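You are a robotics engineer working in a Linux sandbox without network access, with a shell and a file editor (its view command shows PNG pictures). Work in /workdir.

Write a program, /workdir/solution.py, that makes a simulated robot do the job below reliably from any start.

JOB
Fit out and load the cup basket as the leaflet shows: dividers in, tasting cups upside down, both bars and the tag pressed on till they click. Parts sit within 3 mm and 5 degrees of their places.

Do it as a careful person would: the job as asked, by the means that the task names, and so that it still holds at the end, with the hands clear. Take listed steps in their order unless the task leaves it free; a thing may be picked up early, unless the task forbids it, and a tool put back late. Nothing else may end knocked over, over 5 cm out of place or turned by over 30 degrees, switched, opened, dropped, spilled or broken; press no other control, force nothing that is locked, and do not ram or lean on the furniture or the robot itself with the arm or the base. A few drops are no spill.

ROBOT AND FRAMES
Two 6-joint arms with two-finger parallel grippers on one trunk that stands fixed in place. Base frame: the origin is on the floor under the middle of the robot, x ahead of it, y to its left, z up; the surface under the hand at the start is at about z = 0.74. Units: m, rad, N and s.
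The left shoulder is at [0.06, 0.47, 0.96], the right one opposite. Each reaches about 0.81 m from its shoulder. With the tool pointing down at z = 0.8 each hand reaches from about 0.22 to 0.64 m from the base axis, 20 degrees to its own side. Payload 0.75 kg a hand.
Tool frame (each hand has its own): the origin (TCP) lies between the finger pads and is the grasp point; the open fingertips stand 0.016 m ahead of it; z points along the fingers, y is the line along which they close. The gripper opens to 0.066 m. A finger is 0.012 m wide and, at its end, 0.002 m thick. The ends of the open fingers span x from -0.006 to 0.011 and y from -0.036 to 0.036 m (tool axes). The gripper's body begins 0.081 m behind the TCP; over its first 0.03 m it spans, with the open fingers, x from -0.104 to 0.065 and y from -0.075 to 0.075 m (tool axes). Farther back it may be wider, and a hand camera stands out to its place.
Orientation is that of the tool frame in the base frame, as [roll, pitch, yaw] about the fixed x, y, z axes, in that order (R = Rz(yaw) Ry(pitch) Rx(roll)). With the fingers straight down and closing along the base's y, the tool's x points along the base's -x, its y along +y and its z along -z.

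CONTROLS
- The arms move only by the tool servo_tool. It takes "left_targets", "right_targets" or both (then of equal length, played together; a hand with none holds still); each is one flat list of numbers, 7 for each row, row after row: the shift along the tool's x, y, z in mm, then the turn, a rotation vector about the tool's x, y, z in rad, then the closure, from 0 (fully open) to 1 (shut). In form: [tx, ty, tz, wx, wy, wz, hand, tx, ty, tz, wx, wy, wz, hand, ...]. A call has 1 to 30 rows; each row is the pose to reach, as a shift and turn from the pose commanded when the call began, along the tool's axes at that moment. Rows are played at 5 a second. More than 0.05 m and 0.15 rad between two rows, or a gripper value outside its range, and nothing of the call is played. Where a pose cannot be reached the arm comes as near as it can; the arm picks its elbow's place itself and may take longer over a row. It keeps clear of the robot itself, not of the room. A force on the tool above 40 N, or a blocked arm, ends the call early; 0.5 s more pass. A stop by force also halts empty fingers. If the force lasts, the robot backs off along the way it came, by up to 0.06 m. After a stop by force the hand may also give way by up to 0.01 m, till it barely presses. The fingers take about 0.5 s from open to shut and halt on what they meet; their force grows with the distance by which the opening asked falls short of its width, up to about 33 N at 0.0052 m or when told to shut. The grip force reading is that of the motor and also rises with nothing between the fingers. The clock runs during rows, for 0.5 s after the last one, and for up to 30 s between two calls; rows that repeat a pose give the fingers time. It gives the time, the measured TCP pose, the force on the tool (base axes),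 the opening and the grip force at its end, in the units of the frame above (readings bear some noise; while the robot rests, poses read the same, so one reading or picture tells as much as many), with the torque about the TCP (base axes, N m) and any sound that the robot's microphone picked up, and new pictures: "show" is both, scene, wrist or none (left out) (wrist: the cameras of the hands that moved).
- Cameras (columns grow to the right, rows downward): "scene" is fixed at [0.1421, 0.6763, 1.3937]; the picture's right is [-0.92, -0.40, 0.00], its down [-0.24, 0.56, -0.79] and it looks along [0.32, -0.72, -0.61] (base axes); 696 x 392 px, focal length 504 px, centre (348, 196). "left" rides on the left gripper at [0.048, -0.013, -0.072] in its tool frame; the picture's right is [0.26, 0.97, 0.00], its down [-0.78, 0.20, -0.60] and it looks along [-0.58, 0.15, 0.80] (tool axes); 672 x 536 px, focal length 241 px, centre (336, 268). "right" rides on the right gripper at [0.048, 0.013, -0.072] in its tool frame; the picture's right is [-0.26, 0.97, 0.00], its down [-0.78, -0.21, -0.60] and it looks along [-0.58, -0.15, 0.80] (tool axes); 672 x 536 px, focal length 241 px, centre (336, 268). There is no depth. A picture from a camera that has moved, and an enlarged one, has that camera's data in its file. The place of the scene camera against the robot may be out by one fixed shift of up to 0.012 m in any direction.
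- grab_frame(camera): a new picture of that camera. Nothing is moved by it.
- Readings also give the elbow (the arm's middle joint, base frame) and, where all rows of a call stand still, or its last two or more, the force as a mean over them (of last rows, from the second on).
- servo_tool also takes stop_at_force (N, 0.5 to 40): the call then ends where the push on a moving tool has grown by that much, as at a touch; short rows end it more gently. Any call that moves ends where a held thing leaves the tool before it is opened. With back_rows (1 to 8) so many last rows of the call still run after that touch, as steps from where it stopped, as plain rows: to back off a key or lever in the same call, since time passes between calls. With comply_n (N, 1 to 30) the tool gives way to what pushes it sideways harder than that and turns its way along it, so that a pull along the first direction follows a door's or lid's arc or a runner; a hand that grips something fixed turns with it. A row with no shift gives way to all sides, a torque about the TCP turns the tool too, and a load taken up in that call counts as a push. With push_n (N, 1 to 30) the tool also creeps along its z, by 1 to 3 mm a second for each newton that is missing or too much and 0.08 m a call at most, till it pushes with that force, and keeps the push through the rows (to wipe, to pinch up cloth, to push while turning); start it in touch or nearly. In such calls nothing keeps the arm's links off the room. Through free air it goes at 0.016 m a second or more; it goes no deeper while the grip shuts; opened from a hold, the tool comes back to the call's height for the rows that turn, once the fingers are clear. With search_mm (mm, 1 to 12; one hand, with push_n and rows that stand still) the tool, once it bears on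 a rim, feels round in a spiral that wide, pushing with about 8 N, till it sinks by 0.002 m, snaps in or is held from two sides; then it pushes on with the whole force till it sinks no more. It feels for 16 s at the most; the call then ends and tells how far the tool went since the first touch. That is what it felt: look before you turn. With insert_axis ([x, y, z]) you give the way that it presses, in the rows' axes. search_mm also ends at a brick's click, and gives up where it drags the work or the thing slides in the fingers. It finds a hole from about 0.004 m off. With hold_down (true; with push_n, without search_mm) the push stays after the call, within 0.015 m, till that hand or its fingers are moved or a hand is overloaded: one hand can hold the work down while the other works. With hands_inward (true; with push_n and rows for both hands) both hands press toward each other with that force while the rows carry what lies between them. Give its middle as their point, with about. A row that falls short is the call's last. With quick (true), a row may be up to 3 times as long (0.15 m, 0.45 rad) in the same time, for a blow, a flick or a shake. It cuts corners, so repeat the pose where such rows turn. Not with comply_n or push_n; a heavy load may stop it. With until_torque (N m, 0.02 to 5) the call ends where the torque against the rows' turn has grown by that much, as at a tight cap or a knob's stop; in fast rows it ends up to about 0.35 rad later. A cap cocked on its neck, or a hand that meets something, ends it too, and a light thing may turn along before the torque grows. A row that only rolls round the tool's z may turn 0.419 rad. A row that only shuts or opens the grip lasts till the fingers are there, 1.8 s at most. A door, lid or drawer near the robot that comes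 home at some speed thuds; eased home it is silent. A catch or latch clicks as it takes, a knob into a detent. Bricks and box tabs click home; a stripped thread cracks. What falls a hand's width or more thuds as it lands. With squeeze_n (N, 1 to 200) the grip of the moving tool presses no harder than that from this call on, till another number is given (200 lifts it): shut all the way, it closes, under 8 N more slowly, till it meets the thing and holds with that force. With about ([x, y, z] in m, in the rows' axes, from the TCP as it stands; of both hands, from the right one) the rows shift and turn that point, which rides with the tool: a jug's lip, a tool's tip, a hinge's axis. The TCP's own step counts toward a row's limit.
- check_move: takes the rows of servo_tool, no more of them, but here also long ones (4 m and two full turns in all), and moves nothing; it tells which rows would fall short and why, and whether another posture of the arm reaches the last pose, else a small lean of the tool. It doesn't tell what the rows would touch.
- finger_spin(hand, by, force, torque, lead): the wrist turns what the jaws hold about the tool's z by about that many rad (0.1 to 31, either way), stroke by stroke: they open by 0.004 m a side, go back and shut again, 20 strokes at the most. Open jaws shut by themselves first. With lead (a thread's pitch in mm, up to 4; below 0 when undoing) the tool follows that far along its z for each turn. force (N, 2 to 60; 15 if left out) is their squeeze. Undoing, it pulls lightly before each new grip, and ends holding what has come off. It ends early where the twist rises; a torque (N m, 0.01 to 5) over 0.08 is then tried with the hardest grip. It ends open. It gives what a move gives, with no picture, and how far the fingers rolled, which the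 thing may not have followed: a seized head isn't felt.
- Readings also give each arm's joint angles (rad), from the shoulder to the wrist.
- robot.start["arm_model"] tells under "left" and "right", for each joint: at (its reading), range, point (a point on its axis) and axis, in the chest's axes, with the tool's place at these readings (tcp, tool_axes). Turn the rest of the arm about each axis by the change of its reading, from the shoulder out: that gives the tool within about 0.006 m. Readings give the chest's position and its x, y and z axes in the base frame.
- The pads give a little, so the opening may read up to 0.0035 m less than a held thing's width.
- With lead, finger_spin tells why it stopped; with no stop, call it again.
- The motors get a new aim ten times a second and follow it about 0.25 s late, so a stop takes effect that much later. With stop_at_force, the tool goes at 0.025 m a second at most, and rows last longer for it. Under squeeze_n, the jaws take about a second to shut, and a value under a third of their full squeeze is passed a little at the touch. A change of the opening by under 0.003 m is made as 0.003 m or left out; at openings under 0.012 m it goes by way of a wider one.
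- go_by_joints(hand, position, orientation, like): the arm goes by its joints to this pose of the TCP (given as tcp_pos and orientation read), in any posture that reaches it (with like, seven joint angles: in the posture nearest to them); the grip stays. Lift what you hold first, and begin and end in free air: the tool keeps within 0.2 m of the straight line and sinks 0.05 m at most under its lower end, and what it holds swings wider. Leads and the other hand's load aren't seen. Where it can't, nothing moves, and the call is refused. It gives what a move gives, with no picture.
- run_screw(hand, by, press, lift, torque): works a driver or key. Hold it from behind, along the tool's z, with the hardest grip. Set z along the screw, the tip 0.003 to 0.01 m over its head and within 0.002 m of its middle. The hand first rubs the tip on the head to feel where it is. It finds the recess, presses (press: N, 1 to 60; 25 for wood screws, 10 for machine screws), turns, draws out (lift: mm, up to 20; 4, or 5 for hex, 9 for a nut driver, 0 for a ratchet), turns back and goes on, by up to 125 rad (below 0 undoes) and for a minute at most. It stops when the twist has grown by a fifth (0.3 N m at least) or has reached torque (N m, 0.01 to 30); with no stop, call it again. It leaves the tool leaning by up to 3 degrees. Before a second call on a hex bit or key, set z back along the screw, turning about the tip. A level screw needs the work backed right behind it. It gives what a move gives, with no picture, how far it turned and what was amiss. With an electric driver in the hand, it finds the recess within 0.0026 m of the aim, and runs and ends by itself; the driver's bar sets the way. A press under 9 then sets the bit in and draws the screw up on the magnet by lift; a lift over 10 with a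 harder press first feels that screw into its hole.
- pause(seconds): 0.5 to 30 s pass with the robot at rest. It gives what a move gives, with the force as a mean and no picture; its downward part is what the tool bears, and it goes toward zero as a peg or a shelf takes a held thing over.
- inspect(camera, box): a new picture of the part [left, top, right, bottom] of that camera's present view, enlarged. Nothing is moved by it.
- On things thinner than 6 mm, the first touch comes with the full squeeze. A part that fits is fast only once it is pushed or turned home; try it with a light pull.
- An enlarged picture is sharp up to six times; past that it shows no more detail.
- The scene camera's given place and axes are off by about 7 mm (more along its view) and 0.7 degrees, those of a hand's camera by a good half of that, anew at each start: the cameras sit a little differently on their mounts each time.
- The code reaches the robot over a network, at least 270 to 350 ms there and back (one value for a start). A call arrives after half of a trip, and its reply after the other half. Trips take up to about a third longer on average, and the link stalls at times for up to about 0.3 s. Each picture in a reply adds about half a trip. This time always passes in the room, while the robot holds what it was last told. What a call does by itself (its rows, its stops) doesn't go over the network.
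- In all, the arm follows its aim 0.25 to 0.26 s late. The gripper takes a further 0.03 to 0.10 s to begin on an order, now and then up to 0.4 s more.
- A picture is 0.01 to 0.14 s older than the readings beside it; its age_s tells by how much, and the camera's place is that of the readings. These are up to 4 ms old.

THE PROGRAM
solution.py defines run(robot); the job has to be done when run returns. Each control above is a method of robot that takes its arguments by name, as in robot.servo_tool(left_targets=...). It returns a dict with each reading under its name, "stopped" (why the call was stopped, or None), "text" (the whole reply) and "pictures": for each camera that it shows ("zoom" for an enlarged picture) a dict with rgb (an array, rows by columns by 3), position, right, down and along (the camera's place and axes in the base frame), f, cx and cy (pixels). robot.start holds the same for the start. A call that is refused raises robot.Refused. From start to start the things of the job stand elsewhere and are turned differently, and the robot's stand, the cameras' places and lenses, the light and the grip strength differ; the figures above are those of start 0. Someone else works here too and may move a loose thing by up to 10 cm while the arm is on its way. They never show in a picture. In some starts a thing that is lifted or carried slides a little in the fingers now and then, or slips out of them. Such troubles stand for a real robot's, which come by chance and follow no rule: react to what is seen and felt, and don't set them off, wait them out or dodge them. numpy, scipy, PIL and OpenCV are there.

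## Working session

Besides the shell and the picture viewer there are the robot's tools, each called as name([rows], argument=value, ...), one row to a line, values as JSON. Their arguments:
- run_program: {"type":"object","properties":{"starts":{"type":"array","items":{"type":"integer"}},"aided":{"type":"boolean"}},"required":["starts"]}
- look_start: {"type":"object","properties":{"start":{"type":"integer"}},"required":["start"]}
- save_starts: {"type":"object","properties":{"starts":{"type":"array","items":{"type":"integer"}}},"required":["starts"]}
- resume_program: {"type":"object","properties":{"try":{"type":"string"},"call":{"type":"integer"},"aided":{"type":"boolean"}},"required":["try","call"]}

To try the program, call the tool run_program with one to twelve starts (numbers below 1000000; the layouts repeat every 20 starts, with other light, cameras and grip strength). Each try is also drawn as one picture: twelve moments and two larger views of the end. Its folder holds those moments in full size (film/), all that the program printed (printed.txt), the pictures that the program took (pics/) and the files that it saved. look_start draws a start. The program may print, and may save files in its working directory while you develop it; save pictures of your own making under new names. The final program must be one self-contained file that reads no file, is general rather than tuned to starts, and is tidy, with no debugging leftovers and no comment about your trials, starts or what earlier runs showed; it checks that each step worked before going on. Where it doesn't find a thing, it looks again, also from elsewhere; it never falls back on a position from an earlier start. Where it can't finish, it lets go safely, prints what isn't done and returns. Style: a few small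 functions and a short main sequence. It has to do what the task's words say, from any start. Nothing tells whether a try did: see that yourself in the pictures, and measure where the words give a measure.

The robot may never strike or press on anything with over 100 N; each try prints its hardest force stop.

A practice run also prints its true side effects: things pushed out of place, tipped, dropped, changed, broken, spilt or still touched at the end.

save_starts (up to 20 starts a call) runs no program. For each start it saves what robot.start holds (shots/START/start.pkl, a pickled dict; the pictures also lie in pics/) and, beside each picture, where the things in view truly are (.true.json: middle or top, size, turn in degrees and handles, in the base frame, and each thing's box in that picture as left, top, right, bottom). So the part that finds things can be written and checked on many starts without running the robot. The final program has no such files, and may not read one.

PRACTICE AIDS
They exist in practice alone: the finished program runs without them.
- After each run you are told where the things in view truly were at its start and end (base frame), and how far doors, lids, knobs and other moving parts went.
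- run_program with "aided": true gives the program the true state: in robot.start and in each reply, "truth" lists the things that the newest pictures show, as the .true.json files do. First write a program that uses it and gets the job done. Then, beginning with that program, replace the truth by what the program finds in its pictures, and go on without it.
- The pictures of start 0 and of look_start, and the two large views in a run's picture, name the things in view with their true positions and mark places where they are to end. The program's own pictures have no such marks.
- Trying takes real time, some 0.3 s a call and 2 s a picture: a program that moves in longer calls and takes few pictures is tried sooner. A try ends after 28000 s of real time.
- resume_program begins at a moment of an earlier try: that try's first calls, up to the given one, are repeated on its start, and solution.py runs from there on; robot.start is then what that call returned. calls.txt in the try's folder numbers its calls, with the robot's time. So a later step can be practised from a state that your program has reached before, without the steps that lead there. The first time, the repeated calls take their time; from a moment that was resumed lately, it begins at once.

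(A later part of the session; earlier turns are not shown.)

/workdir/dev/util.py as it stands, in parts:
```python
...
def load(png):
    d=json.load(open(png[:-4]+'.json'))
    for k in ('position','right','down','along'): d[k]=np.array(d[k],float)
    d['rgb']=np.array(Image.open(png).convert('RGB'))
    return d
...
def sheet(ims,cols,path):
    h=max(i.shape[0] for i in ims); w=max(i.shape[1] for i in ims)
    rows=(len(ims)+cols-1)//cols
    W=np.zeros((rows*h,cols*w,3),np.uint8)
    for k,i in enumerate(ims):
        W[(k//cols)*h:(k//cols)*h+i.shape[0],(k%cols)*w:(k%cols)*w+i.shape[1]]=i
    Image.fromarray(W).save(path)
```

```bash
cd /workdir/src; cat p0_head.py p1_shapes.py p2_vision.py
```

```text
"""Fit out and load the cup basket: dividers, cups, bars and tag.

Lengths are in mm and poses are 4 x 4 matrices. Things are measured by fitting the edges of
their shapes to the hand cameras' pictures; the idle hand watches the working one.
"""
import itertools

import cv2
import numpy as np
from scipy.optimize import least_squares
from scipy.spatial import ConvexHull
from scipy.spatial.transform import Rotation

inv, norm, rad = np.linalg.inv, np.linalg.norm, np.radians


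class Trouble(Exception):
    """A step that did not work."""


# ---------------------------------------------------------------- poses

def pose(shift=(0, 0, 0), turn=(0, 0, 0)):
    T = np.eye(4)
    T[:3, :3], T[:3, 3] = cv2.Rodrigues(np.array(turn, float))[0], shift
    return T


def poses(twists):
    """Many poses at once, from rows of a shift and a rotation vector."""
    T = np.tile(np.eye(4), (len(twists), 1, 1))
    T[:, :3, :3], T[:, :3, 3] = Rotation.from_rotvec(twists[:, 3:]).as_matrix(), twists[:, :3]
    return T


def flat(x=0, y=0, z=0, yaw=0):
    return pose((x, y, z), (0, 0, yaw))


def twist(T):
    """The shift and the rotation vector of a pose."""
    return np.r_[T[:3, 3], Rotation.from_matrix(T[:3, :3]).as_rotvec()]


def carry(T, points):
    return np.asarray(points) @ T[:3, :3].T + T[:3, 3]


def heading(T):
    return np.arctan2(T[1, 0], T[0, 0])


def unit(v):
    return v / (norm(v, axis=-1, keepdims=True) + 1e-12)


def ramp(value, low, high):
    return np.clip((value - low) / (high - low), 0, 1)


# ---------------------------------------------------------------- shapes

def box(xs, ys, zs):
    return np.array(list(itertools.product(xs, ys, zs)), float)


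def rounded(xs, ys, zs, radius):
    """A box with rounded edges."""
    corners = box(xs, ys, zs)
    sides = np.sign(corners - corners.mean(0))
    ball = unit(np.array([p for p in itertools.product((0, 1, 2), repeat=3) if max(p) == 2]))
    return (corners[:, None] + radius * sides[:, None] * (ball - 1)).reshape(-1, 3)


def circle(radius, z, count=48):
    angle = np.arange(count) * 2 * np.pi / count
    return np.c_[radius * np.cos(angle), radius * np.sin(angle), np.full(count, z)]


def opening(middle, a, b, normal):
    """The four sides of a hole with half widths a and b, as marks."""
    corners = np.add(middle, np.array([[-1, -1], [1, -1], [1, 1], [-1, 1]]) @ [a, b])
    return [(.85 * p + .15 * q, .15 * p + .85 * q, normal) for p, q in zip(corners, np.roll(corners, 1, 0))]


class Shape:
    """Convex pieces and marks on them, kept as points along their edges and as bounding boxes."""

    def __init__(self, colour, pieces, marks=(), step=2.5):
        self.colour = colour
        self.boxes = np.array([[p.min(0), p.max(0)] for p in pieces])
        edges = [(a, b, n, n, -1) for a, b, n in marks]
        for k, piece in enumerate(pieces):
            hull = ConvexHull(piece)
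            normals = hull.equations[:, :3]
            for i, corner in itertools.product(range(len(normals)), range(3)):
                j = hull.neighbors[i, corner]
                if i < j and normals[i] @ normals[j] < .99999:
                    edges.append((*piece[np.delete(hull.simplices[i], corner)], normals[i], normals[j], k))
        a, b, n1, n2, owner = (np.array(column) for column in zip(*edges))
        lengths = norm(b - a, axis=1)
        ends = np.cumsum(lengths)
        at = np.arange(step / 2, ends[-1], step)
        i = np.searchsorted(ends, at)
        points = b[i] + (a - b)[i] * ((ends[i] - at) / lengths[i])[:, None]
        buried = self.contains(points, .01) & (owner[i, None] != np.arange(len(pieces))) & (owner[i, None] >= 0)
        self.points, i = points[~buried.any(1)], i[~buried.any(1)]
        self.along, self.faces = unit(b - a)[i], np.stack([n1[i], n2[i]])
        self.outward = unit(n1 + n2)[i]
        self.sharp = (owner[i] < 0) | ((n1 * n2).sum(1)[i] < .3)

    def contains(self, points, margin):
        """For each point and box, whether the point lies within the margin of the box."""
        return ((points[:, None] > self.boxes[:, 0] - margin) & (points[:, None] < self.boxes[:, 1] + margin)).all(2)

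    def hides(self, points, eye):
        """Which points lie behind one of the boxes."""
        way = unit(eye - points)[:, None, None] + 1e-9
        cuts = (self.boxes + [[.05], [-.05]] - points[:, None, None]) / way
        enter, leave = cuts.min(2).max(2), cuts.max(2).min(2)
        return ((enter > 0) & (enter < leave) & (enter < norm(eye - points, axis=1)[:, None])).any(1)

    def edges_from(self, eye, i=slice(None)):
        """Which points lie on the outline and which on a crease that faces the eye."""
        first, second = (eye @ n[i].T > (n[i] * self.points[i]).sum(1) for n in self.faces)
        return first != second, first & second & self.sharp[i]


def basket_shape():
    pieces, marks = [box((-72, 72), (-108, 108), (0, 4))], []
    for s in (-1, 1):
        pieces += [box((s * 72, s * 76), (-112, 112), (0, 40)), box((-72, 72), (s * 108, s * 112), (0, 40)),
                   box((-103, -89), (s * 16.4, s * 20.7), (3, 29.4))]
        for k in (-1, 1):
            x = 36 * k
            pieces += [box((k * 2.3, k * 5.6), (s * 103, s * 108), (4, 38.6)),
                       box((x - 13.5, x + 13.5), (s * 112, s * 124), (0, 67)),
                       box((x - 13.5, x + 13.5), (s * 119.9, s * 124), (67, 78))]
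            for m in (-1, 1):
                pieces += [box((s * 67, s * 72), (x + m * 2.3, x + m * 5.6), (4, 38.6)),
                           box((x + m * 9.3, x + m * 13.5), (s * 109.6, s * 119.9), (67, 74.3))]
        for y in (-72, 0, 72):
            for i, j in itertools.product((-20, 0, 20), range(-22, 23, 11)):
                marks += opening((36 * s + i, y + j, 4), (7.8, 0, 0), (0, 2.8, 0), (0, 0, 1))
            for j, (x, side) in itertools.product((-18, -6, 6, 18), ((76, 1), (71.9, -1))):
                marks += opening((s * x, y + j, 23.3), (0, 3, 0), (0, 0, 8.75), (s * side, 0, 0))
    pieces += [box((-105, -76), (-21, 21), (0, 3)), box((-97.9, -94.3), (-16.4, 16.4), (3, 26.4))]
    return Shape('blue', pieces, marks, 3.5)


def cup_shape():
    band = [(p, q, unit(p * (1, 1, 0))) for r, z in ((28.2, 7), (28, 11))
            for p, q in zip(circle(r, z), np.roll(circle(r, z), 1, 0))]
    rings = ((28.5, 0), (25, 56), (24.6, 57.5), (23.5, 58.6), (22, 59))
    return Shape('cream', [np.vstack([circle(r, z) for r, z in rings])], band)


def plate_shape(half):
    return Shape(None, [box((-2, 2), (-half, half), (0, 40))])


def finger(side, length):
    """The corners of a finger's wedge, from its tip back by the given length."""
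    tip, back = box((-.9, 8.6), (0, side * 2.5), [16]), box((-9.8, 13.9), (side * 2.4, side * 12.6), [-9])
    return np.vstack([tip, tip + (back - tip) * length / 25])


BASKET, CUP, LONG, SHORT = basket_shape(), cup_shape(), plate_shape(107.5), plate_shape(71.5)
BASKET_BLOCK = Shape('blue', [box((-76, 76), (-112, 112), (0, 40)), box((-104, -76), (-21, 21), (0, 31))]
                     + [box((x - 13.5, x + 13.5), (s * 112, s * 124), (0, 78)) for x in (-36, 36) for s in (-1, 1)])
RACK = Shape('dark', [box((-43, 43), (-60, 60), (0, 3))])
BAR = Shape('orange', [rounded((-9, 9), (-119.5, 119.5), (0, 14.5), 2)])
TAG = Shape('green', [rounded((-7, 7), (-16, 16), (0, 27.5), 2)], step=1)
OPEN_FINGERS = Shape('dark', [finger(s, 25) + (0, 33 * s, 0) for s in (-1, 1)], step=1)


# ---------------------------------------------------------------- seeing

class Thing:
    """A shape at a pose in its holder's frame; spread is how far a fit may shift and turn it."""

    def __init__(self, shape, T, spread=(0,) * 6, holder=None):
        self.shape, self.T, self.spread, self.holder = shape, T, spread, holder

    def world(self):
        return self.holder.world() @ self.T if self.holder else self.T

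    def chain(self):
        return [self] + (self.holder.chain() if self.holder else [])


def colour_cast(picture):
    """How a camera tints grey, from a picture of the mostly grey room."""
    rgb = picture['rgb'].reshape(-1, 3).astype(np.float32)
    logs = np.log(rgb[(rgb.min(1) > 60) & (rgb.max(1) < 245)] + 8)
    return np.median(logs - logs.mean(1, keepdims=True), 0)


class View:
    """A picture, its camera, and how much each pixel has each colour."""

    def __init__(self, picture, camera, cast):
        self.camera, self.f = camera, picture['f']
        self.centre = np.array([picture['cx'], picture['cy']]) - .5
        rgb = cv2.GaussianBlur(picture['rgb'].astype(np.float32), (0, 0), .8)
        self.image = np.sqrt(rgb / 255 + .01)
        self.clear = np.pad(np.ones(np.subtract(rgb.shape[:2], 8), np.uint8), 4)
        r, g, b = np.moveaxis(np.log(rgb + 8) - cast, 2, 0)
        grey = (r + g + b) / 3
        self.colours = {'blue': ramp(b - r, .25, .55), 'green': ramp(g - np.maximum(r, b), .12, .3),
                        'orange': ramp(r - g, .22, .42) * ramp(r - b, .5, .8), 'dark': ramp(grey, 5.1, 4.1),
                        'cream': ramp((r + g) / 2 - b, .02, .12) * ramp(abs(r - g), .25, .15) * ramp(grey, 3.8, 4.2)}

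    def relative(self, thing):
        return inv(self.camera.world()) @ thing.world()

    def pixels(self, points):
        """Where points in the camera's frame show."""
        return self.centre + self.f * points[..., :2] / np.maximum(points[..., 2:], 1)

    def blank(self, corners):
        """Rule out what lies behind a convex body, given in the camera's frame."""
        outline = cv2.convexHull(np.clip(self.pixels(corners), -2e4, 2e4).astype(np.int32))
        cv2.fillConvexPoly(self.clear, outline, 0)
        cv2.polylines(self.clear, [outline], True, 0, int(4 + self.f / 60))

    def shows(self, pixels):
        u, v = np.moveaxis(np.clip(pixels, 0, np.subtract(self.clear.shape[::-1], 1)).astype(int), -1, 0)
        return self.clear[v, u] > 0

    def sample(self, pixels, colour=None):
        image = self.colours[colour] if colour else self.image
        return cv2.remap(image, pixels.astype(np.float32), None, cv2.INTER_LINEAR, borderMode=cv2.BORDER_REPLICATE)


def visible_edges(view, thing, scene):
    """The indices of the thing's edge points that are in sight, and which of them are on its outline."""
    shape, C = thing.shape, view.relative(thing)
    outline, crease = shape.edges_from(inv(C)[:3, 3])
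    i = np.flatnonzero((outline | crease) & view.shows(view.pixels(carry(C, shape.points))))
    for other in {thing, *scene}:
        D = inv(view.relative(other))
        i = i[~other.shape.hides(carry(D @ C, shape.points[i]), D[:3, 3])]
    return i, outline[i]


def match_edges(view, thing, scene, reach):
    """Look across each visible edge point, by up to reach mm, for an edge in the picture."""
    shape, C = thing.shape, view.relative(thing)
    i, outline = visible_edges(view, thing, scene)
    points = carry(C, shape.points[i])
    at, zoom = view.pixels(points), view.f / points[:, 2]
    along = unit(view.pixels(points + shape.along[i] @ C[:3, :3].T) - at)
    across = along[:, ::-1] * (-1, 1)
    across *= np.sign(((view.pixels(points + shape.outward[i] @ C[:3, :3].T) - at) * across).sum(1) + 1e-9)[:, None]
    if not len(i):
        return points, at, across, zoom, np.zeros(0, bool)
    step = np.maximum(reach * zoom, 2)[:, None] / 12
    offsets, half = np.arange(-13, 14) * step, np.maximum(step, .8)

    def profile(shift, colour=None):
        line = at[:, None] + (offsets + shift)[..., None] * across[:, None]
        return sum(view.sample(line + k * along[:, None], colour) for k in (-1, 0, 1)) / 3

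    contrast = norm(profile(half) - profile(-half), axis=2)
    merit = np.minimum(contrast, .1) * np.exp(-1.5 * (np.arange(-13, 14) / 12) ** 2)
    if shape.colour:
        inner, outer = profile(-half - 1.5, shape.colour), profile(half + 1.5, shape.colour)
        merit *= ramp(np.where(outline[:, None], 1.2 * inner - outer, np.maximum(inner, outer)), .05, .5)
    before, here, after = contrast[:, :-2], contrast[:, 1:-1], contrast[:, 2:]
    merit = merit[:, 1:-1] * (here >= before) * (here > after) * (here > .015)
    peak = (np.arange(len(i)), merit.argmax(1))
    fine = (before - after)[peak] / (2 * np.minimum((before - 2 * here + after)[peak], -1e-9))
    found = merit[peak] > 0
    offset = np.where(found, peak[1] - 12 + fine, 0)[:, None] * step
    return shape.points[i], at + offset * across, across, zoom, found


def fit(views, things, scene=(), reaches=(4, 2.5, 1.5, 1)):
    """Move the things, and what holds them and the cameras, till their edges lie on the pictures'.

    Gives for each thing the share of its visible edge points that ended on an edge.
    """
    links = [link for start in [view.camera for view in views] + list(things) for link in start.chain()]
    loose = [(link, link.T, np.array(link.spread)) for link in dict.fromkeys(links) if any(link.spread)]
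    state = np.zeros(6 * len(loose))
    free = np.flatnonzero([spread for _, _, spread in loose])

    def errors(state):
        for (link, T, spread), part in zip(loose, state.reshape(-1, 6)):
            link.T = T @ pose(*(part * spread).reshape(2, 3))
        return np.concatenate([((view.pixels(carry(view.relative(thing), points)) - at) * across).sum(1)
                               / (.3 + .2 * reach * zoom) for view, thing, points, at, across, zoom, _ in sights])

    for reach in reaches:
        sights = [(view, thing, *match_edges(view, thing, scene, reach)) for view in views for thing in things]
        trust = np.concatenate([sight[-1] * min(1, 150 / (1 + sight[-1].sum())) for sight in sights])
        for _ in range(3):
            error = errors(state)
            slopes = np.array([errors(state + 1e-4 * np.eye(len(state))[k]) - error for k in free]) / 1e-4
            weighted = slopes * trust / (1 + error ** 2)
            state[free] -= np.linalg.solve(weighted @ slopes.T + np.eye(len(free)), weighted @ error + state[free])
        good = (abs(errors(state)) < 1.2) & (trust > 0)
    owner = np.concatenate([np.full(len(sight[-1]), things.index(sight[1])) for sight in sights])
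    return [good[owner == k].sum() / max(20, (owner == k).sum()) for k in range(len(things))]


def rate(view, shape, places, width):
    """How well the shape's outline parts its colour from the rest at each of many places."""
    C = inv(view.camera.world()) @ places
    i = np.arange(0, len(shape.points), 1 + len(shape.points) // 400)
    scores = []
    for part in np.array_split(C, 1 + len(C) // 2000):
        outline = shape.edges_from(inv(part)[:, :3, 3], i)[0]
        inner, outer = (view.pixels((shape.points[i] + side * shape.outward[i]) @ part[:, :3, :3].transpose(0, 2, 1)
                                    + part[:, None, :3, 3]) for side in (-width, width))
        step = view.sample(inner, shape.colour) - view.sample(outer, shape.colour)
        if not shape.colour:
            step = ramp(norm(step, axis=2), 0, .15)
        scores.append((step * outline * view.shows(outer)).sum(1) / np.maximum(outline.sum(1), 1))
    return np.concatenate(scores)


def seek(views, shape, T, spread, widths):
    """The best-rated place near T, by drawing ever closer round the best of many random places."""
    random, mean, root = np.random.default_rng(0), np.zeros(6), np.diag(spread)
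    for width in widths:
        twists = mean + random.normal(size=(1500, 6)) @ root
        scores = sum(rate(view, shape, T @ poses(twists), width) for view in views)
        best = twists[np.argsort(scores)[-40:]]
        mean = best.mean(0)
        root = 1.2 * np.linalg.qr((best - mean) / len(best) ** .5, 'r')
    return T @ pose(mean[:3], mean[3:])


def scan(views, shape, middle, half, count=1):
    """Up to count places, best first, where the shape seems to stand on the table round the middle."""
    size = np.ptp(shape.points, axis=0)
    step = np.clip(size[:2].min() / 10, 4, 10)
    xs, ys = (np.arange(m - h, m + h, step) for m, h in zip(middle, half))
    spots = box(xs, ys, [middle[2]]).reshape(len(xs), len(ys), 3)
    tinted = np.zeros(spots.shape[:2], bool)
    for view, side in itertools.product(views, (-.2, .2)):
        at = view.pixels(carry(inv(view.camera.world()), spots + size * (side, 0, .5)))
        tinted |= view.shows(at) & (view.sample(at, shape.colour) > .4)
    yaws = [0] if shape is CUP else np.arange(-np.pi / 2, np.pi / 2, 3 * step / size[1])
    if not tinted.any():
        return []
    places = poses(np.array([(*spot, 0, 0, yaw) for spot in spots[tinted] for yaw in yaws]))
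    scores = sum(rate(view, shape, places, step) for view in views)
    found = []
    while len(found) < count and scores.max() > .15:
        found.append(seek(views, shape, places[scores.argmax()], (step, step, 0, 0, 0, 3 * step / size[1]), (step, 3, 2)))
        scores[shape.contains(carry(inv(found[-1]), places[:, :3, 3]), 15).any(1)] = 0
    return found
```

```bash
cd /workdir/src; cat p3_arm.py x_cal.py; cat ../dev/build.sh; cat ../dev/cal11.py; cat ../dev/det.py; cat ../dev/util.py
```

```text
# ---------------------------------------------------------------- arms

UPPER_ARM, FOREARM, WRIST, ELBOW_OFFSET, REACH = 305.85, 300., 199.8, .196, 598
TOOL_AXES = pose(turn=(0, np.pi / 2, 0))
LEVERS = np.array([650, 650, 400, 200, 200, 120])


def shoulder(side):
    return np.array([60, 470 * side, 960.])


def forward(side, q):
    """The tool's pose for waist, shoulder, elbow, forearm roll, wrist pitch and wrist roll."""
    return (pose(shoulder(side), (0, 0, q[0])) @ pose(turn=(0, q[1] + ELBOW_OFFSET, 0))
            @ pose((0, 0, UPPER_ARM), (0, q[2] - ELBOW_OFFSET - np.pi / 2, 0)) @ pose((FOREARM, 0, 0), (q[3], 0, 0))
            @ pose(turn=(0, q[4], 0)) @ pose((WRIST, 0, 0), (q[5], 0, 0)) @ TOOL_AXES)


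def wrist_from_shoulder(side, T):
    return T[:3, 3] - WRIST * T[:3, 2] - shoulder(side)


def within_reach(side, T):
    """The pose itself or, where it is too far out, the nearest one with the same axes."""
    w = wrist_from_shoulder(side, T)
    return pose(w * min(0, REACH / norm(w) - 1)) @ T


def inverse(side, T):
    w = wrist_from_shoulder(side, T)
    span = min(norm(w), UPPER_ARM + FOREARM - .01)
    bend = np.arccos((span ** 2 - UPPER_ARM ** 2 - FOREARM ** 2) / (2 * UPPER_ARM * FOREARM))
    lean = np.arctan2(norm(w[:2]), w[2]) - np.arctan2(FOREARM * np.sin(bend), UPPER_ARM + FOREARM * np.cos(bend))
    waist = np.arctan2(w[1], w[0])
    M = inv(flat(yaw=waist) @ pose(turn=(0, lean + bend - np.pi / 2, 0))) @ T @ TOOL_AXES.T
    return np.array([waist, lean - ELBOW_OFFSET, bend + ELBOW_OFFSET, np.arctan2(M[1, 0], -M[2, 0]),
                     np.arccos(M[0, 0]), np.arctan2(M[0, 1], M[0, 2])])


def tool_pose(point, azimuth, tilt):
    """Fingers down, leaning by tilt toward the azimuth (degrees), with the camera trailing."""
    return flat(*point, rad(azimuth)) @ pose(turn=(0, np.pi - rad(tilt), 0))


def viewpoint(side, point, azimuth, tilt, distance):
    """The tool's pose from which the camera sees a point just past the fingertips."""
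    return tool_pose(point, azimuth, tilt) @ pose(np.array([.14, 0, -.99]) * distance - (48, -13 * side, -72))


def between(A, B, step):
    """Poses on the straight way from A to B, at most step mm apart."""
    turn = twist(inv(A) @ B)[3:]
    shift = B[:3, 3] - A[:3, 3]
    count = int(max(norm(shift), 250 * norm(turn)) / step) + 1
    return [pose(shift * k) @ A @ pose(turn=turn * k) for k in np.arange(1, count + 1) / count]


class Arm:
    """One arm, its hand and its camera. Poses are true ones: the joints' offsets are allowed for."""

    def __init__(self, robot, name):
        self.robot, self.name, self.side = robot, name, 1 if name == 'left' else -1
        self.lens, self.cast = robot.start['pictures'][name], colour_cast(robot.start['pictures'][name])
        self.hand = Thing(None, np.eye(4))
        mount = Rotation.from_euler('xyz', (-36.65, 0, 90 - 14.85 * self.side), degrees=True)
        self.camera = Thing(None, pose((48.4, -12.8 * self.side, -72.6), mount.as_rotvec()), holder=self.hand)
        self.offsets, self.closure, self.command, self.clicks = np.zeros(6), 0., None, 0
        self.read(robot.start)

    def read(self, reply):
        turn = Rotation.from_euler('xyz', reply[self.name + '_orientation']).as_rotvec()
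        self.reading = inverse(self.side, pose(np.multiply(reply[self.name + '_tcp_pos'], 1000), turn))
        self.hand.T = forward(self.side, self.reading + self.offsets)
        self.gap = reply[self.name + '_finger_gap'] * 1000
        self.clicks += reply['text'].count('click')

    def slack(self, q):
        """Gravity and friction make a joint rest anywhere in a band: its middle and half width."""
        out = norm(wrist_from_shoulder(self.side, forward(self.side, q))[:2])
        return np.array([0, -.043 * out, -11, 0, -1, 0]) / 1000, np.array([3.5, 6 + .016 * out, 9, 4, 3, 5]) / 1000

    def swing(self, T):
        """Go by the joints; after this the robot's commanded pose is known."""
        q = inverse(self.side, T) - self.offsets
        self.command = q + self.slack(q)[0]
        T = forward(self.side, self.command)
        self.read(self.robot.go_by_joints(hand=self.name, position=(T[:3, 3] / 1000).tolist(),
                                          orientation=Rotation.from_matrix(T[:3, :3]).as_euler('xyz').tolist()))

    def play(self, commands, **options):
        """Play joint commands as rows."""
        path = [forward(self.side, q) for q in [self.command, *commands]]
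        rows = [row for A, B in zip(path, path[1:]) for row in between(A, B, 35)]
        for first in range(0, len(rows), 30):
            origin, part = inv(forward(self.side, self.command)), rows[first:first + 30]
            targets = [float(value) for T in part for value in (*twist(origin @ T), self.closure)]
            reply = self.robot.servo_tool(**{self.name + '_targets': targets}, **options)
            self.read(reply)
            self.command = self.reading if reply['stopped'] else inverse(self.side, part[-1])
            if reply['stopped']:
                raise Trouble(reply['stopped'])

    def move(self, *goals, step=28):
        """Go through the goals on straight lines, leading each joint by its slack."""
        way = [T for A, B in zip([self.hand.T, *goals], goals) for T in between(A, B, step)]
        joints = [inverse(self.side, within_reach(self.side, T)) - self.offsets for T in way]
        commands = []
        for before, q in zip([self.reading, *joints], joints):
            middle, half = self.slack(q)
            commands.append(q + middle + .85 * half * np.clip((q - before) * LEVERS, -1, 1))
        self.play(commands + [commands[-1]] * 2 + [q + middle])

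    def settle(self, T, within=.5, tries=6):
        """Nudge the joints till the tool is at T; gives what is left of the way."""
        goal, extra = inverse(self.side, T) - self.offsets, np.zeros((3, 6))
        middle, half = self.slack(goal)
        for _ in range(tries):
            if norm(twist(self.hand.T @ inv(T))[3:]) * 110 < within > norm((self.hand.T - T)[:3, 3] * (1, 1, .5)):
                break
            short = goal - self.reading
            way = (np.sign(short) * (abs(short) * LEVERS > .4 * within)).astype(int)
            lead = way * .9 * half + extra[way, range(6)]
            self.play([goal + middle + lead] * 3 + [goal + middle])
            extra[way, range(6)] += abs(way) * np.clip(goal - self.reading, -.25 * half, .25 * half)
        return (T - self.hand.T)[:3, 3]

    def look(self, points=None):
        """A view of everything, or enlarged round the given points."""
        if points is None:
            picture = self.robot.grab_frame(camera=self.name)['pictures'][self.name]
        else:
            size = np.array(self.lens['rgb'].shape[1::-1])
            seen = carry(inv(self.camera.world()), points)
            seen = np.clip(size / 2 + self.lens['f'] * seen[:, :2] / np.maximum(seen[:, 2:], 10), 0, size)
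            half = size / 2 * np.clip((np.ptp(seen, axis=0) / size).max(), .25, .98)
            middle = np.clip((seen.min(0) + seen.max(0)) / 2, half, size - half)
            window = np.r_[middle - half, middle + half].round().astype(int).tolist()
            picture = self.robot.inspect(camera=self.name, box=window)['pictures']['zoom']
        view = View(picture, self.camera, self.cast)
        for s in (-1, 1):
            view.blank(carry(inv(self.camera.T), finger(s, 70) + (0, s * self.gap / 2, 0)))
        if self.gap < 50:
            view.blank(box((-200, 200), (-4, 200), [100]))
        return view

import pickle,time
np.set_printoptions(suppress=True,linewidth=200,precision=2)
def grid(xs,ys,yaws,z=740):
    return poses(np.array([(x,y,z,0,0,a) for x in xs for y in ys for a in yaws],float))
def run(robot):
    arms=[Arm(robot,'left'),Arm(robot,'right')]; LOG=[]; SET=[]
    for a in arms:
        a.swing(tool_pose((300,380*a.side,1030),-20*a.side,5))
        def play(commands,_p=a.play,a=a,**k):
            q0=a.reading; _p(commands,**k); SET.append((a.name,q0,commands[-2],commands[-1],a.reading))
        a.play=play
    B=None
    for a in arms:
        s=a.side
        a.move(viewpoint(s,(560,60,760),-40*s,25,380))
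        p=robot.grab_frame(camera=a.name)['pictures'][a.name]; M=a.camera.T; a.camera.spread=(2.5,2.5,5,.004,.004,.004)
        v=View(p,a.camera,a.cast); a.camera.T=inv(inv(a.hand.T)@seek([v],OPEN_FINGERS,a.hand.T,(4,4,6,0,0,0),(3,2,1)))@M
        sf=fit([v],[Thing(OPEN_FINGERS,np.eye(4),holder=a.hand)],(),(2,1,.5)); a.camera.spread=(0,)*6
        print(a.name,'fingers',np.round(sf,2),twist(inv(M)@a.camera.T)[:3])
        for k in(-1,1): v.blank(carry(inv(a.camera.T),finger(k,70)+(0,33*k,0)))
        G=grid(np.arange(400,720,10),np.arange(-150,300,10),rad([-10,0,10])); sc=rate(v,BASKET_BLOCK,G,8); B=G[sc.argmax()]
        for n,(az,tilt,d) in enumerate([(None,0,0),(-90,28,300),(-65,35,380),(-45,12,300),(-10,28,300),(10,35,250),(-45,30,230),(-80,35,230),(-40,25,380)]):
            if az is not None:
                T=viewpoint(s,B[:3,3]+(0,0,20),az*s,tilt,d); T=forward(s,inverse(s,T)); a.move(T); e0=twist(inv(a.hand.T)@T); n0=len(SET); e=a.settle(T)
                print('  move err',(a.hand.T[:3,:3]@e0[:3]),np.degrees(e0[3:]),'settle',len(SET)-n0,e,np.degrees(twist(inv(a.hand.T)@T)[3:]),norm(wrist_from_shoulder(s,T)).round())
                v=a.look(carry(B,box((-115,90),(-135,135),(0,70))))
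            T=seek([v],BASKET_BLOCK,B,(12,12,12,.06,.06,.08),(8,6,5,4,3,3,2,2))
            b=Thing(BASKET,T,(5,5,5,.03,.03,.03)); s1=fit([v],[b],(),(4,3,2,2,1.5,1,1,.7))
            print(a.name,az,np.round(s1,2),twist(b.T)*[1,1,1,57.3,57.3,57.3])
            LOG.append((a.name,a.reading,a.camera.T,v.relative(b),s1[0]))
            if n==0: B=flat(*b.T[:2,3],740,heading(b.T))
        for pt,az,tilt in(((500,B[1,3]+s*270,750),-90,0),((470,B[1,3]+s*30,750),-80,10),((340,s*150+60,750),0,0)):
            a.move(viewpoint(s,pt,az*s,tilt,380)); a.look(); LOG.append((a.name,a.reading,a.camera.T,None,0))
        a.move(tool_pose((300,380*s,1030),-20*s,5))
    pickle.dump((LOG,SET),open('cal.pkl','wb'))
#!/bin/sh
cd /workdir/src && cat "$@" > /workdir/solution.py && python3 -c "import ast;ast.parse(open('/workdir/solution.py').read())"
import sys; sys.path.insert(0,'/workdir/dev')
for f in('p0_head','p1_shapes','p2_vision','p3_arm'): exec(open(f'/workdir/src/{f}.py').read())
from util import load,sheet,pickle,glob
import time
np.set_printoptions(suppress=True,linewidth=220,precision=2)
def overlay(v,things,scene=(),col=(255,0,0)):
    im=(255*((v.image**2-.01).clip(0,1))**.8).astype(np.uint8)
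    for t in things:
        i,o=visible_edges(v,t,scene)
        for u,w in np.round(v.pixels(carry(v.relative(t),t.shape.points[i]))).astype(int): im[w,u]=col
    return im
def views11(st):
    LOG,SET=pickle.load(open(f'/workdir/runs/011_start{st}/cal.pkl','rb'))
    O=[(1 if h=='left' else -1,q,M,C) for h,q,M,C,s in LOG if s>.65]
    O=[o for o in O if norm(wrist_from_shoulder(o[0],forward(o[0],o[1])))<599.9]
    cam=lambda x,s,q,M:(lambda p:forward(s,q+rad(p[:6]))@pose(p[6:9],rad(p[9:12]))@M)(x[4:16] if s>0 else x[16:])
    def f(x):
        W=flat(x[0],x[1],x[2],x[3]/57.3)
        return np.r_[np.ravel([twist(inv(W)@cam(x,s,q,M)@C)/[.7,.7,.7,.002,.002,.002] for s,q,M,C in O]),x[4:]/np.tile([2,.3,.3,4,2,3,.5,.5,.7,.3,.3,.3],2)]
    x=least_squares(f,[550,50,740,0]+[0]*24).x
    fs=[f for f in sorted(glob.glob(f'/workdir/runs/011_start{st}/pics/*.png')) if '/000_' not in f]; V=[]
    for f,(h,q,M,C,sc) in zip(fs,LOG):
        if C is not None: continue
        s=1 if h=='left' else -1; v=View(load(f),Thing(None,cam(x,s,q,M)),colour_cast(load(f'/workdir/runs/011_start{st}/pics/000_{h}.png')))
        for k in(-1,1): v.blank(carry(inv(M),finger(k,70)+(0,33*k,0)))
        V.append(v)
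    return V,flat(x[0],x[1],x[2],x[3]/57.3)
if __name__=='__main__':
    out=[]
    for st in(1,10):
        V,B=views11(st); out+=[cv2.resize(overlay(v,[Thing(BASKET_BLOCK,B)])[:400],(448,267),interpolation=cv2.INTER_AREA) for v in V]
    sheet(out,3,'/workdir/tmp/a.png')
from cal11 import *
out=[]
for st in(1,3,10,12,15):
    V,B=views11(st); V=[V[0],V[3],V[2],V[5]]; scene=[Thing(BASKET,B)]; th=[]
    for name,shape,n in(('cup',CUP,7),('bar',BAR,3),('tag',TAG,2),('rack',RACK,2)):
        t0=time.time()
        for T in scan(V,shape,(480,40,B[2,3]),(280,520),n):
            t=Thing(shape,T,(3,3,.5,0,0,.05*(shape is not CUP))); sc=[rate(v,shape,T[None],2.5)[0] for v in V]
            s=fit(V,[t],scene,(3,2,1.5,1)); th.append(t)
            print(st,name,np.array(sc),np.round(s,2),t.T[:3,3],np.degrees(heading(t.T)).round(1),(t.T-T)[:3,3])
        print('  time',round(time.time()-t0,1))
    if st in(10,15): out+=[overlay(v,th)[:330] for v in V[:2]]
sheet(out,2,'/workdir/tmp/a.png')
import numpy as np, cv2, json, pickle, glob
from PIL import Image
def load(png):
    d=json.load(open(png[:-4]+'.json'))
    for k in ('position','right','down','along'): d[k]=np.array(d[k],float)
    d['rgb']=np.array(Image.open(png).convert('RGB'))
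    return d
def proj(p,X):
    D=np.asarray(X)-p['position']
    z=D@p['along']
    return np.stack([p['cx']+p['f']*(D@p['right'])/z,p['cy']+p['f']*(D@p['down'])/z],-1)
def ray(p,u,v):
    return p['along']+(u-p['cx'])/p['f']*p['right']+(v-p['cy'])/p['f']*p['down']
def hit(p,u,v,z):
    d=ray(p,u,v); return p['position']+d*(z-p['position'][2])/d[2]
def top(p,z=0.745,x0=0.2,x1=0.75,y0=-0.4,y1=0.45,res=0.002):
    xs=np.arange(x1,x0,-res); ys=np.arange(y1,y0,-res)
    X,Y=np.meshgrid(xs,ys,indexing='ij')
    uv=proj(p,np.stack([X,Y,np.full_like(X,z)],-1)).astype(np.float32)-0.5
    im=cv2.remap(p['rgb'],uv[...,0],uv[...,1],cv2.INTER_LINEAR)
    return im,(lambda x,y:(int(round((y1-y)/res)),int(round((x1-x)/res))))
def sheet(ims,cols,path):
    h=max(i.shape[0] for i in ims); w=max(i.shape[1] for i in ims)
    rows=(len(ims)+cols-1)//cols
    W=np.zeros((rows*h,cols*w,3),np.uint8)
    for k,i in enumerate(ims):
        W[(k//cols)*h:(k//cols)*h+i.shape[0],(k%cols)*w:(k%cols)*w+i.shape[1]]=i
    Image.fromarray(W).save(path)
```

View /workdir/tmp/a.png

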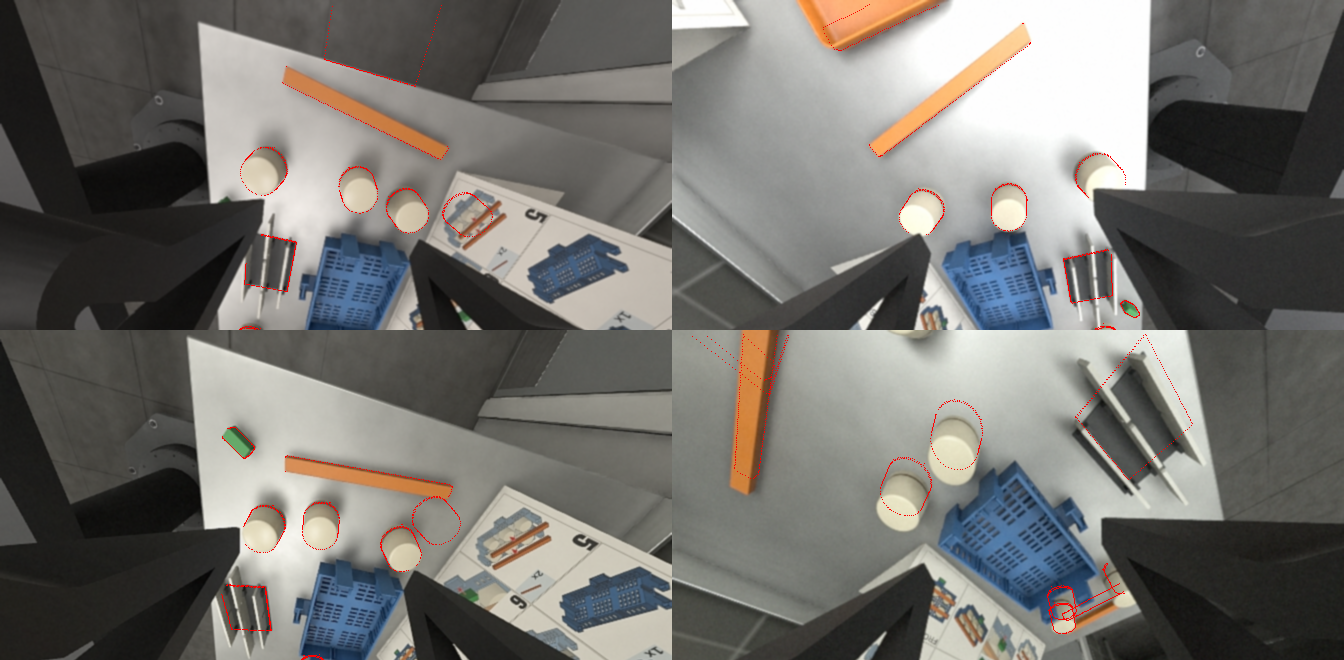

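View /workdir/start0/pics/000_scene.png

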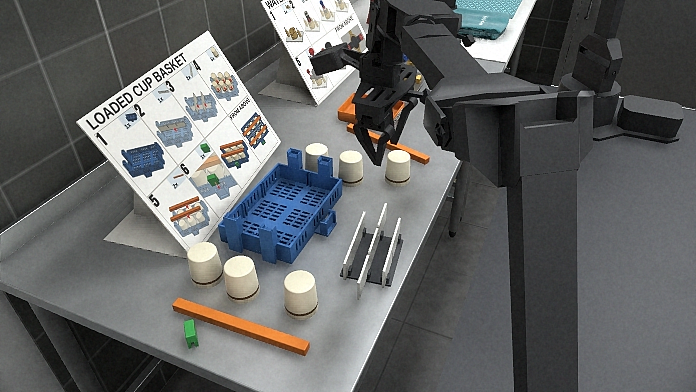

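```bash
cd /workdir; ls runs; ls shots | head -30; ls shots/0 shots/0/pics; cat shots/0/pics/*scene.true.json | head -30; ls runs/011_start1 runs/011_start1/pics | head -80
```

```text
001_start0
003_start0
004_start4
005_start4
006_start4
007_start4
008_start4
009_start4
010_start0
010_start10
010_start15
010_start24
011_start1
011_start10
011_start12
011_start15
011_start3
012_start10
013_start10
0
1
10
11
12
13
14
15
16
17
18
19
2
3
4
5
6
7
8
9
shots/0:
pics
start.pkl

shots/0/pics:
000_left.json
000_left.png
000_right.json
000_right.png
000_scene.json
000_scene.png
runs/011_start1:
cal.pkl
calls.txt
film
film.png
pics
printed.txt
solution.py

runs/011_start1/pics:
000_left.json
000_left.png
000_right.json
000_right.png
000_scene.json
000_scene.png
005_left.json
005_left.png
013_zoom.json
013_zoom.png
018_zoom.json
018_zoom.png
029_zoom.json
029_zoom.png
039_zoom.json
039_zoom.png
048_zoom.json
048_zoom.png
053_zoom.json
053_zoom.png
058_zoom.json
058_zoom.png
062_zoom.json
062_zoom.png
065_left.json
065_left.png
067_left.json
067_left.png
070_left.json
070_left.png
074_right.json
074_right.png
084_zoom.json
084_zoom.png
094_zoom.json
094_zoom.png
103_zoom.json
103_zoom.png
113_zoom.json
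113_zoom.png
122_zoom.json
122_zoom.png
131_zoom.json
131_zoom.png
140_zoom.json
140_zoom.png
149_zoom.json
149_zoom.png
152_right.json
152_right.png
154_right.json
154_right.png
156_right.json
156_right.pngcat: 'shots/0/pics/*scene.true.json': No such file or directory
```

```bash
cd /workdir; for r in 004_start4 005_start4 006_start4 007_start4 008_start4 009_start4; do echo $r $(ls runs/$r/pics/*.png | xargs -n1 basename | tr '\n' ' '); done; cat dev/mr4.py dev/mt.py
```

```text
004_start4 000_left.png 000_right.png 000_scene.png 005_left.png 006_zoom.png 007_zoom.png 011_left.png 012_zoom.png 013_zoom.png 017_left.png 018_zoom.png 019_zoom.png 023_left.png 024_zoom.png 025_zoom.png 029_left.png 030_zoom.png 031_zoom.png 035_left.png 036_zoom.png 037_zoom.png 038_scene.png
005_start4 000_left.png 000_right.png 000_scene.png 002_scene.png 006_left.png 008_left.png 010_zoom.png 012_zoom.png 015_zoom.png 024_zoom.png 027_zoom.png 029_zoom.png
006_start4 000_left.png 000_right.png 000_scene.png 005_left.png 006_zoom.png 010_left.png 011_zoom.png 012_zoom.png 016_left.png 017_zoom.png 018_zoom.png 019_zoom.png 025_left.png 026_zoom.png 027_zoom.png 031_left.png 032_zoom.png 033_zoom.png 034_zoom.png 039_left.png 040_zoom.png 041_zoom.png 047_left.png 048_zoom.png 052_left.png 053_zoom.png 057_left.png 058_zoom.png 062_left.png 063_zoom.png 068_left.png 069_zoom.png 076_left.png 077_zoom.png 084_left.png 085_zoom.png 091_left.png 092_zoom.png 096_left.png 097_zoom.png 100_left.png 101_zoom.png 105_left.png 106_zoom.png 112_right.png 113_zoom.png 114_zoom.png 115_zoom.png 116_zoom.png 120_right.png 121_zoom.png 122_zoom.png 123_zoom.png 124_zoom.png 126_scene.png 127_zoom.png 128_zoom.png
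007_start4 000_left.png 000_right.png 000_scene.png 003_left.png 005_left.png 006_left.png 007_left.png 009_left.png 010_left.png 011_left.png 013_left.png 014_left.png 015_left.png 017_left.png 018_left.png 019_left.png 020_left.png 022_left.png 023_left.png 024_left.png 026_left.png 027_left.png 028_left.png 029_left.png 031_left.png 032_left.png 033_left.png 035_left.png
008_start4 000_left.png 000_right.png 000_scene.png
009_start4 000_left.png 000_right.png 000_scene.png 046_scene.png
from mr2 import *
v1=View('/workdir/runs/006_start4/pics/048_zoom.png'); v2=View('/workdir/runs/006_start4/pics/063_zoom.png')
def pts(H,zs,zb,sp):
    a=[((-sp-2,-71.4,H),(43,152)),((-sp-2,71.4,H),(556,282)),((-sp+2,71.4,H),(551,294)),((-2,107.5,H),(607,397)),((sp-2,71.4,H),(472,435)),((sp-2,-71.4,H),(107,352)),((-sp-2,71.4,zb),(556,198)),((-sp-2,-71.4,zb),(94,82)),((-2,107.5,zb),(604,316)),((-sp-2,2.4,zs),(330,177)),((-2,38.4,zs),(418,307)),((-2,-33.6,zs),(214,256))]
    b=[((sp+2,71.4,H),(219,34)),((sp+2,-71.4,H),(574,361)),((2,107.5,H),(20,39)),((2,-107.5,H),(549,445)),((-sp+2,71.4,H),(126,240)),((-sp+2,-71.4,H),(439,441)),((2,-107.5,zb),(545,378)),((-sp+2,71.4,zb),(160,170))]
    return a,b
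def f(d):
    out=[]
    for v,P,x in zip((v1,v2),pts(42.5,*d[12:]),(d[:6],d[6:12])):
        out+=list((v.px(app(inv(v.T)@pose(x[:3],x[3:]),np.array([p[0] for p in P],float)))-np.array([p[1] for p in P])).ravel())
    return np.array(out)
o=least_squares(f,[348,5,740,0,0,0.1]*2+[22,6,34]); print(o.x[12:],np.round(o.fun,1))
PB,CB=pickle.load(open('/workdir/tmp/bfit2.pkl','rb'))
rel=inv(CB[v1.name])@inv(v1.T)@pose(o.x[:3],o.x[3:6]); print(np.round(rel[:3,3],1),np.round(np.degrees(Rot.from_matrix(rel[:3,:3]).as_rotvec()),1))
from met import *
V=lambda n:View(f'/workdir/runs/006_start4/pics/{n}_zoom.png')
def solve(views,ptsfn,x0,p0):
    def f(d):
        out=[]
        for k,(v,P) in enumerate(zip(views,ptsfn(*d[6*len(views):]))):
            x=d[6*k:6*k+6]; out+=list((v.px(app(inv(v.T)@pose(x[:3],x[3:]),np.array([p[0] for p in P],float)))-np.array([p[1] for p in P])).ravel())
        return np.array(out)
    o=least_squares(f,list(x0)*len(views)+list(p0)); print(np.round(o.x[6*len(views):],1),np.round(o.x[:6*len(views)],2),abs(o.fun).max()); return o.x
def tag(w,H,l):
    return ([((-w,16,0),(456,46)),((-w,-16,0),(197,121)),((-w,16,l),(441,126)),((-w,-16,l),(174,189)),((-w,-16,H),(146,294)),((-w,16,H),(415,230)),((w,16,H),(456,347)),((w,-16,H),(209,389))],
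     [((-w,16,H),(148,207)),((w,16,H),(259,177)),((-w,-16,H),(290,410)),((w,-16,H),(386,395)),((w,-16,0),(421,231)),((w,-16,l),(406,298)),((-w,16,l),(177,99)),((-w,16,0),(200,20))])
solve([V('069'),V('077')],tag,[345,160,740,0,0,0],[7,26,11])
def bar(w,H):
    return ([((119.5,w,0),(56,101)),((119.5,w,H),(37,121)),((119.5,-w,H),(51,171)),((-119.5,w,0),(583,297)),((-119.5,w,H),(587,316)),((-119.5,-w,H),(563,343))],)
def bar2(w,H): return ([((-a,b,c),q) for (a,b,c),q in bar(w,H)[0]],)
solve([V('101')],lambda H:bar2(9,H),[490,340,740,0,0,0],[12])
# cup from scene zooms of start 0
for f,items in (('003_start0/pics/012',[((920,677-392),(906,499-392),(834,979),(851,1011)),((1110,753-392),(1087,570-392),(1013,1162),(1027,1190))]),):
    v=View(f'/workdir/runs/{f}_zoom.png')
    for bot,top,wt,wb in items:
        d=v.T[:3,:3]@v.ray(bot[0]-696,bot[1]); o=v.T[:3,3]; Bn=o+d*(740-o[2])/d[2]; h=d[:2]/np.linalg.norm(d[:2])
        z=app(inv(v.T),Bn)[2]; R=(wb[1]-wb[0])/2*(z+20)/v.f; c=Bn+R*np.r_[h,0]
        d=v.T[:3,:3]@v.ray(top[0]-696,top[1]); t=((c-o)[:2]@d[:2])/(d[:2]@d[:2]); Tp=o+t*d
        print('R',R,'H',Tp[2]-740,'r',(wt[1]-wt[0])/2*app(inv(v.T),Tp)[2]/v.f)
```

```bash
cd /workdir/dev; python3 -c "
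from util import *
ims=[load(f'/workdir/runs/006_start4/pics/{n}_zoom.png')['rgb'] for n in ('048','063','069','077')]
sheet(ims,2,'/workdir/tmp/a.png')"
```

```text
(no output)
```

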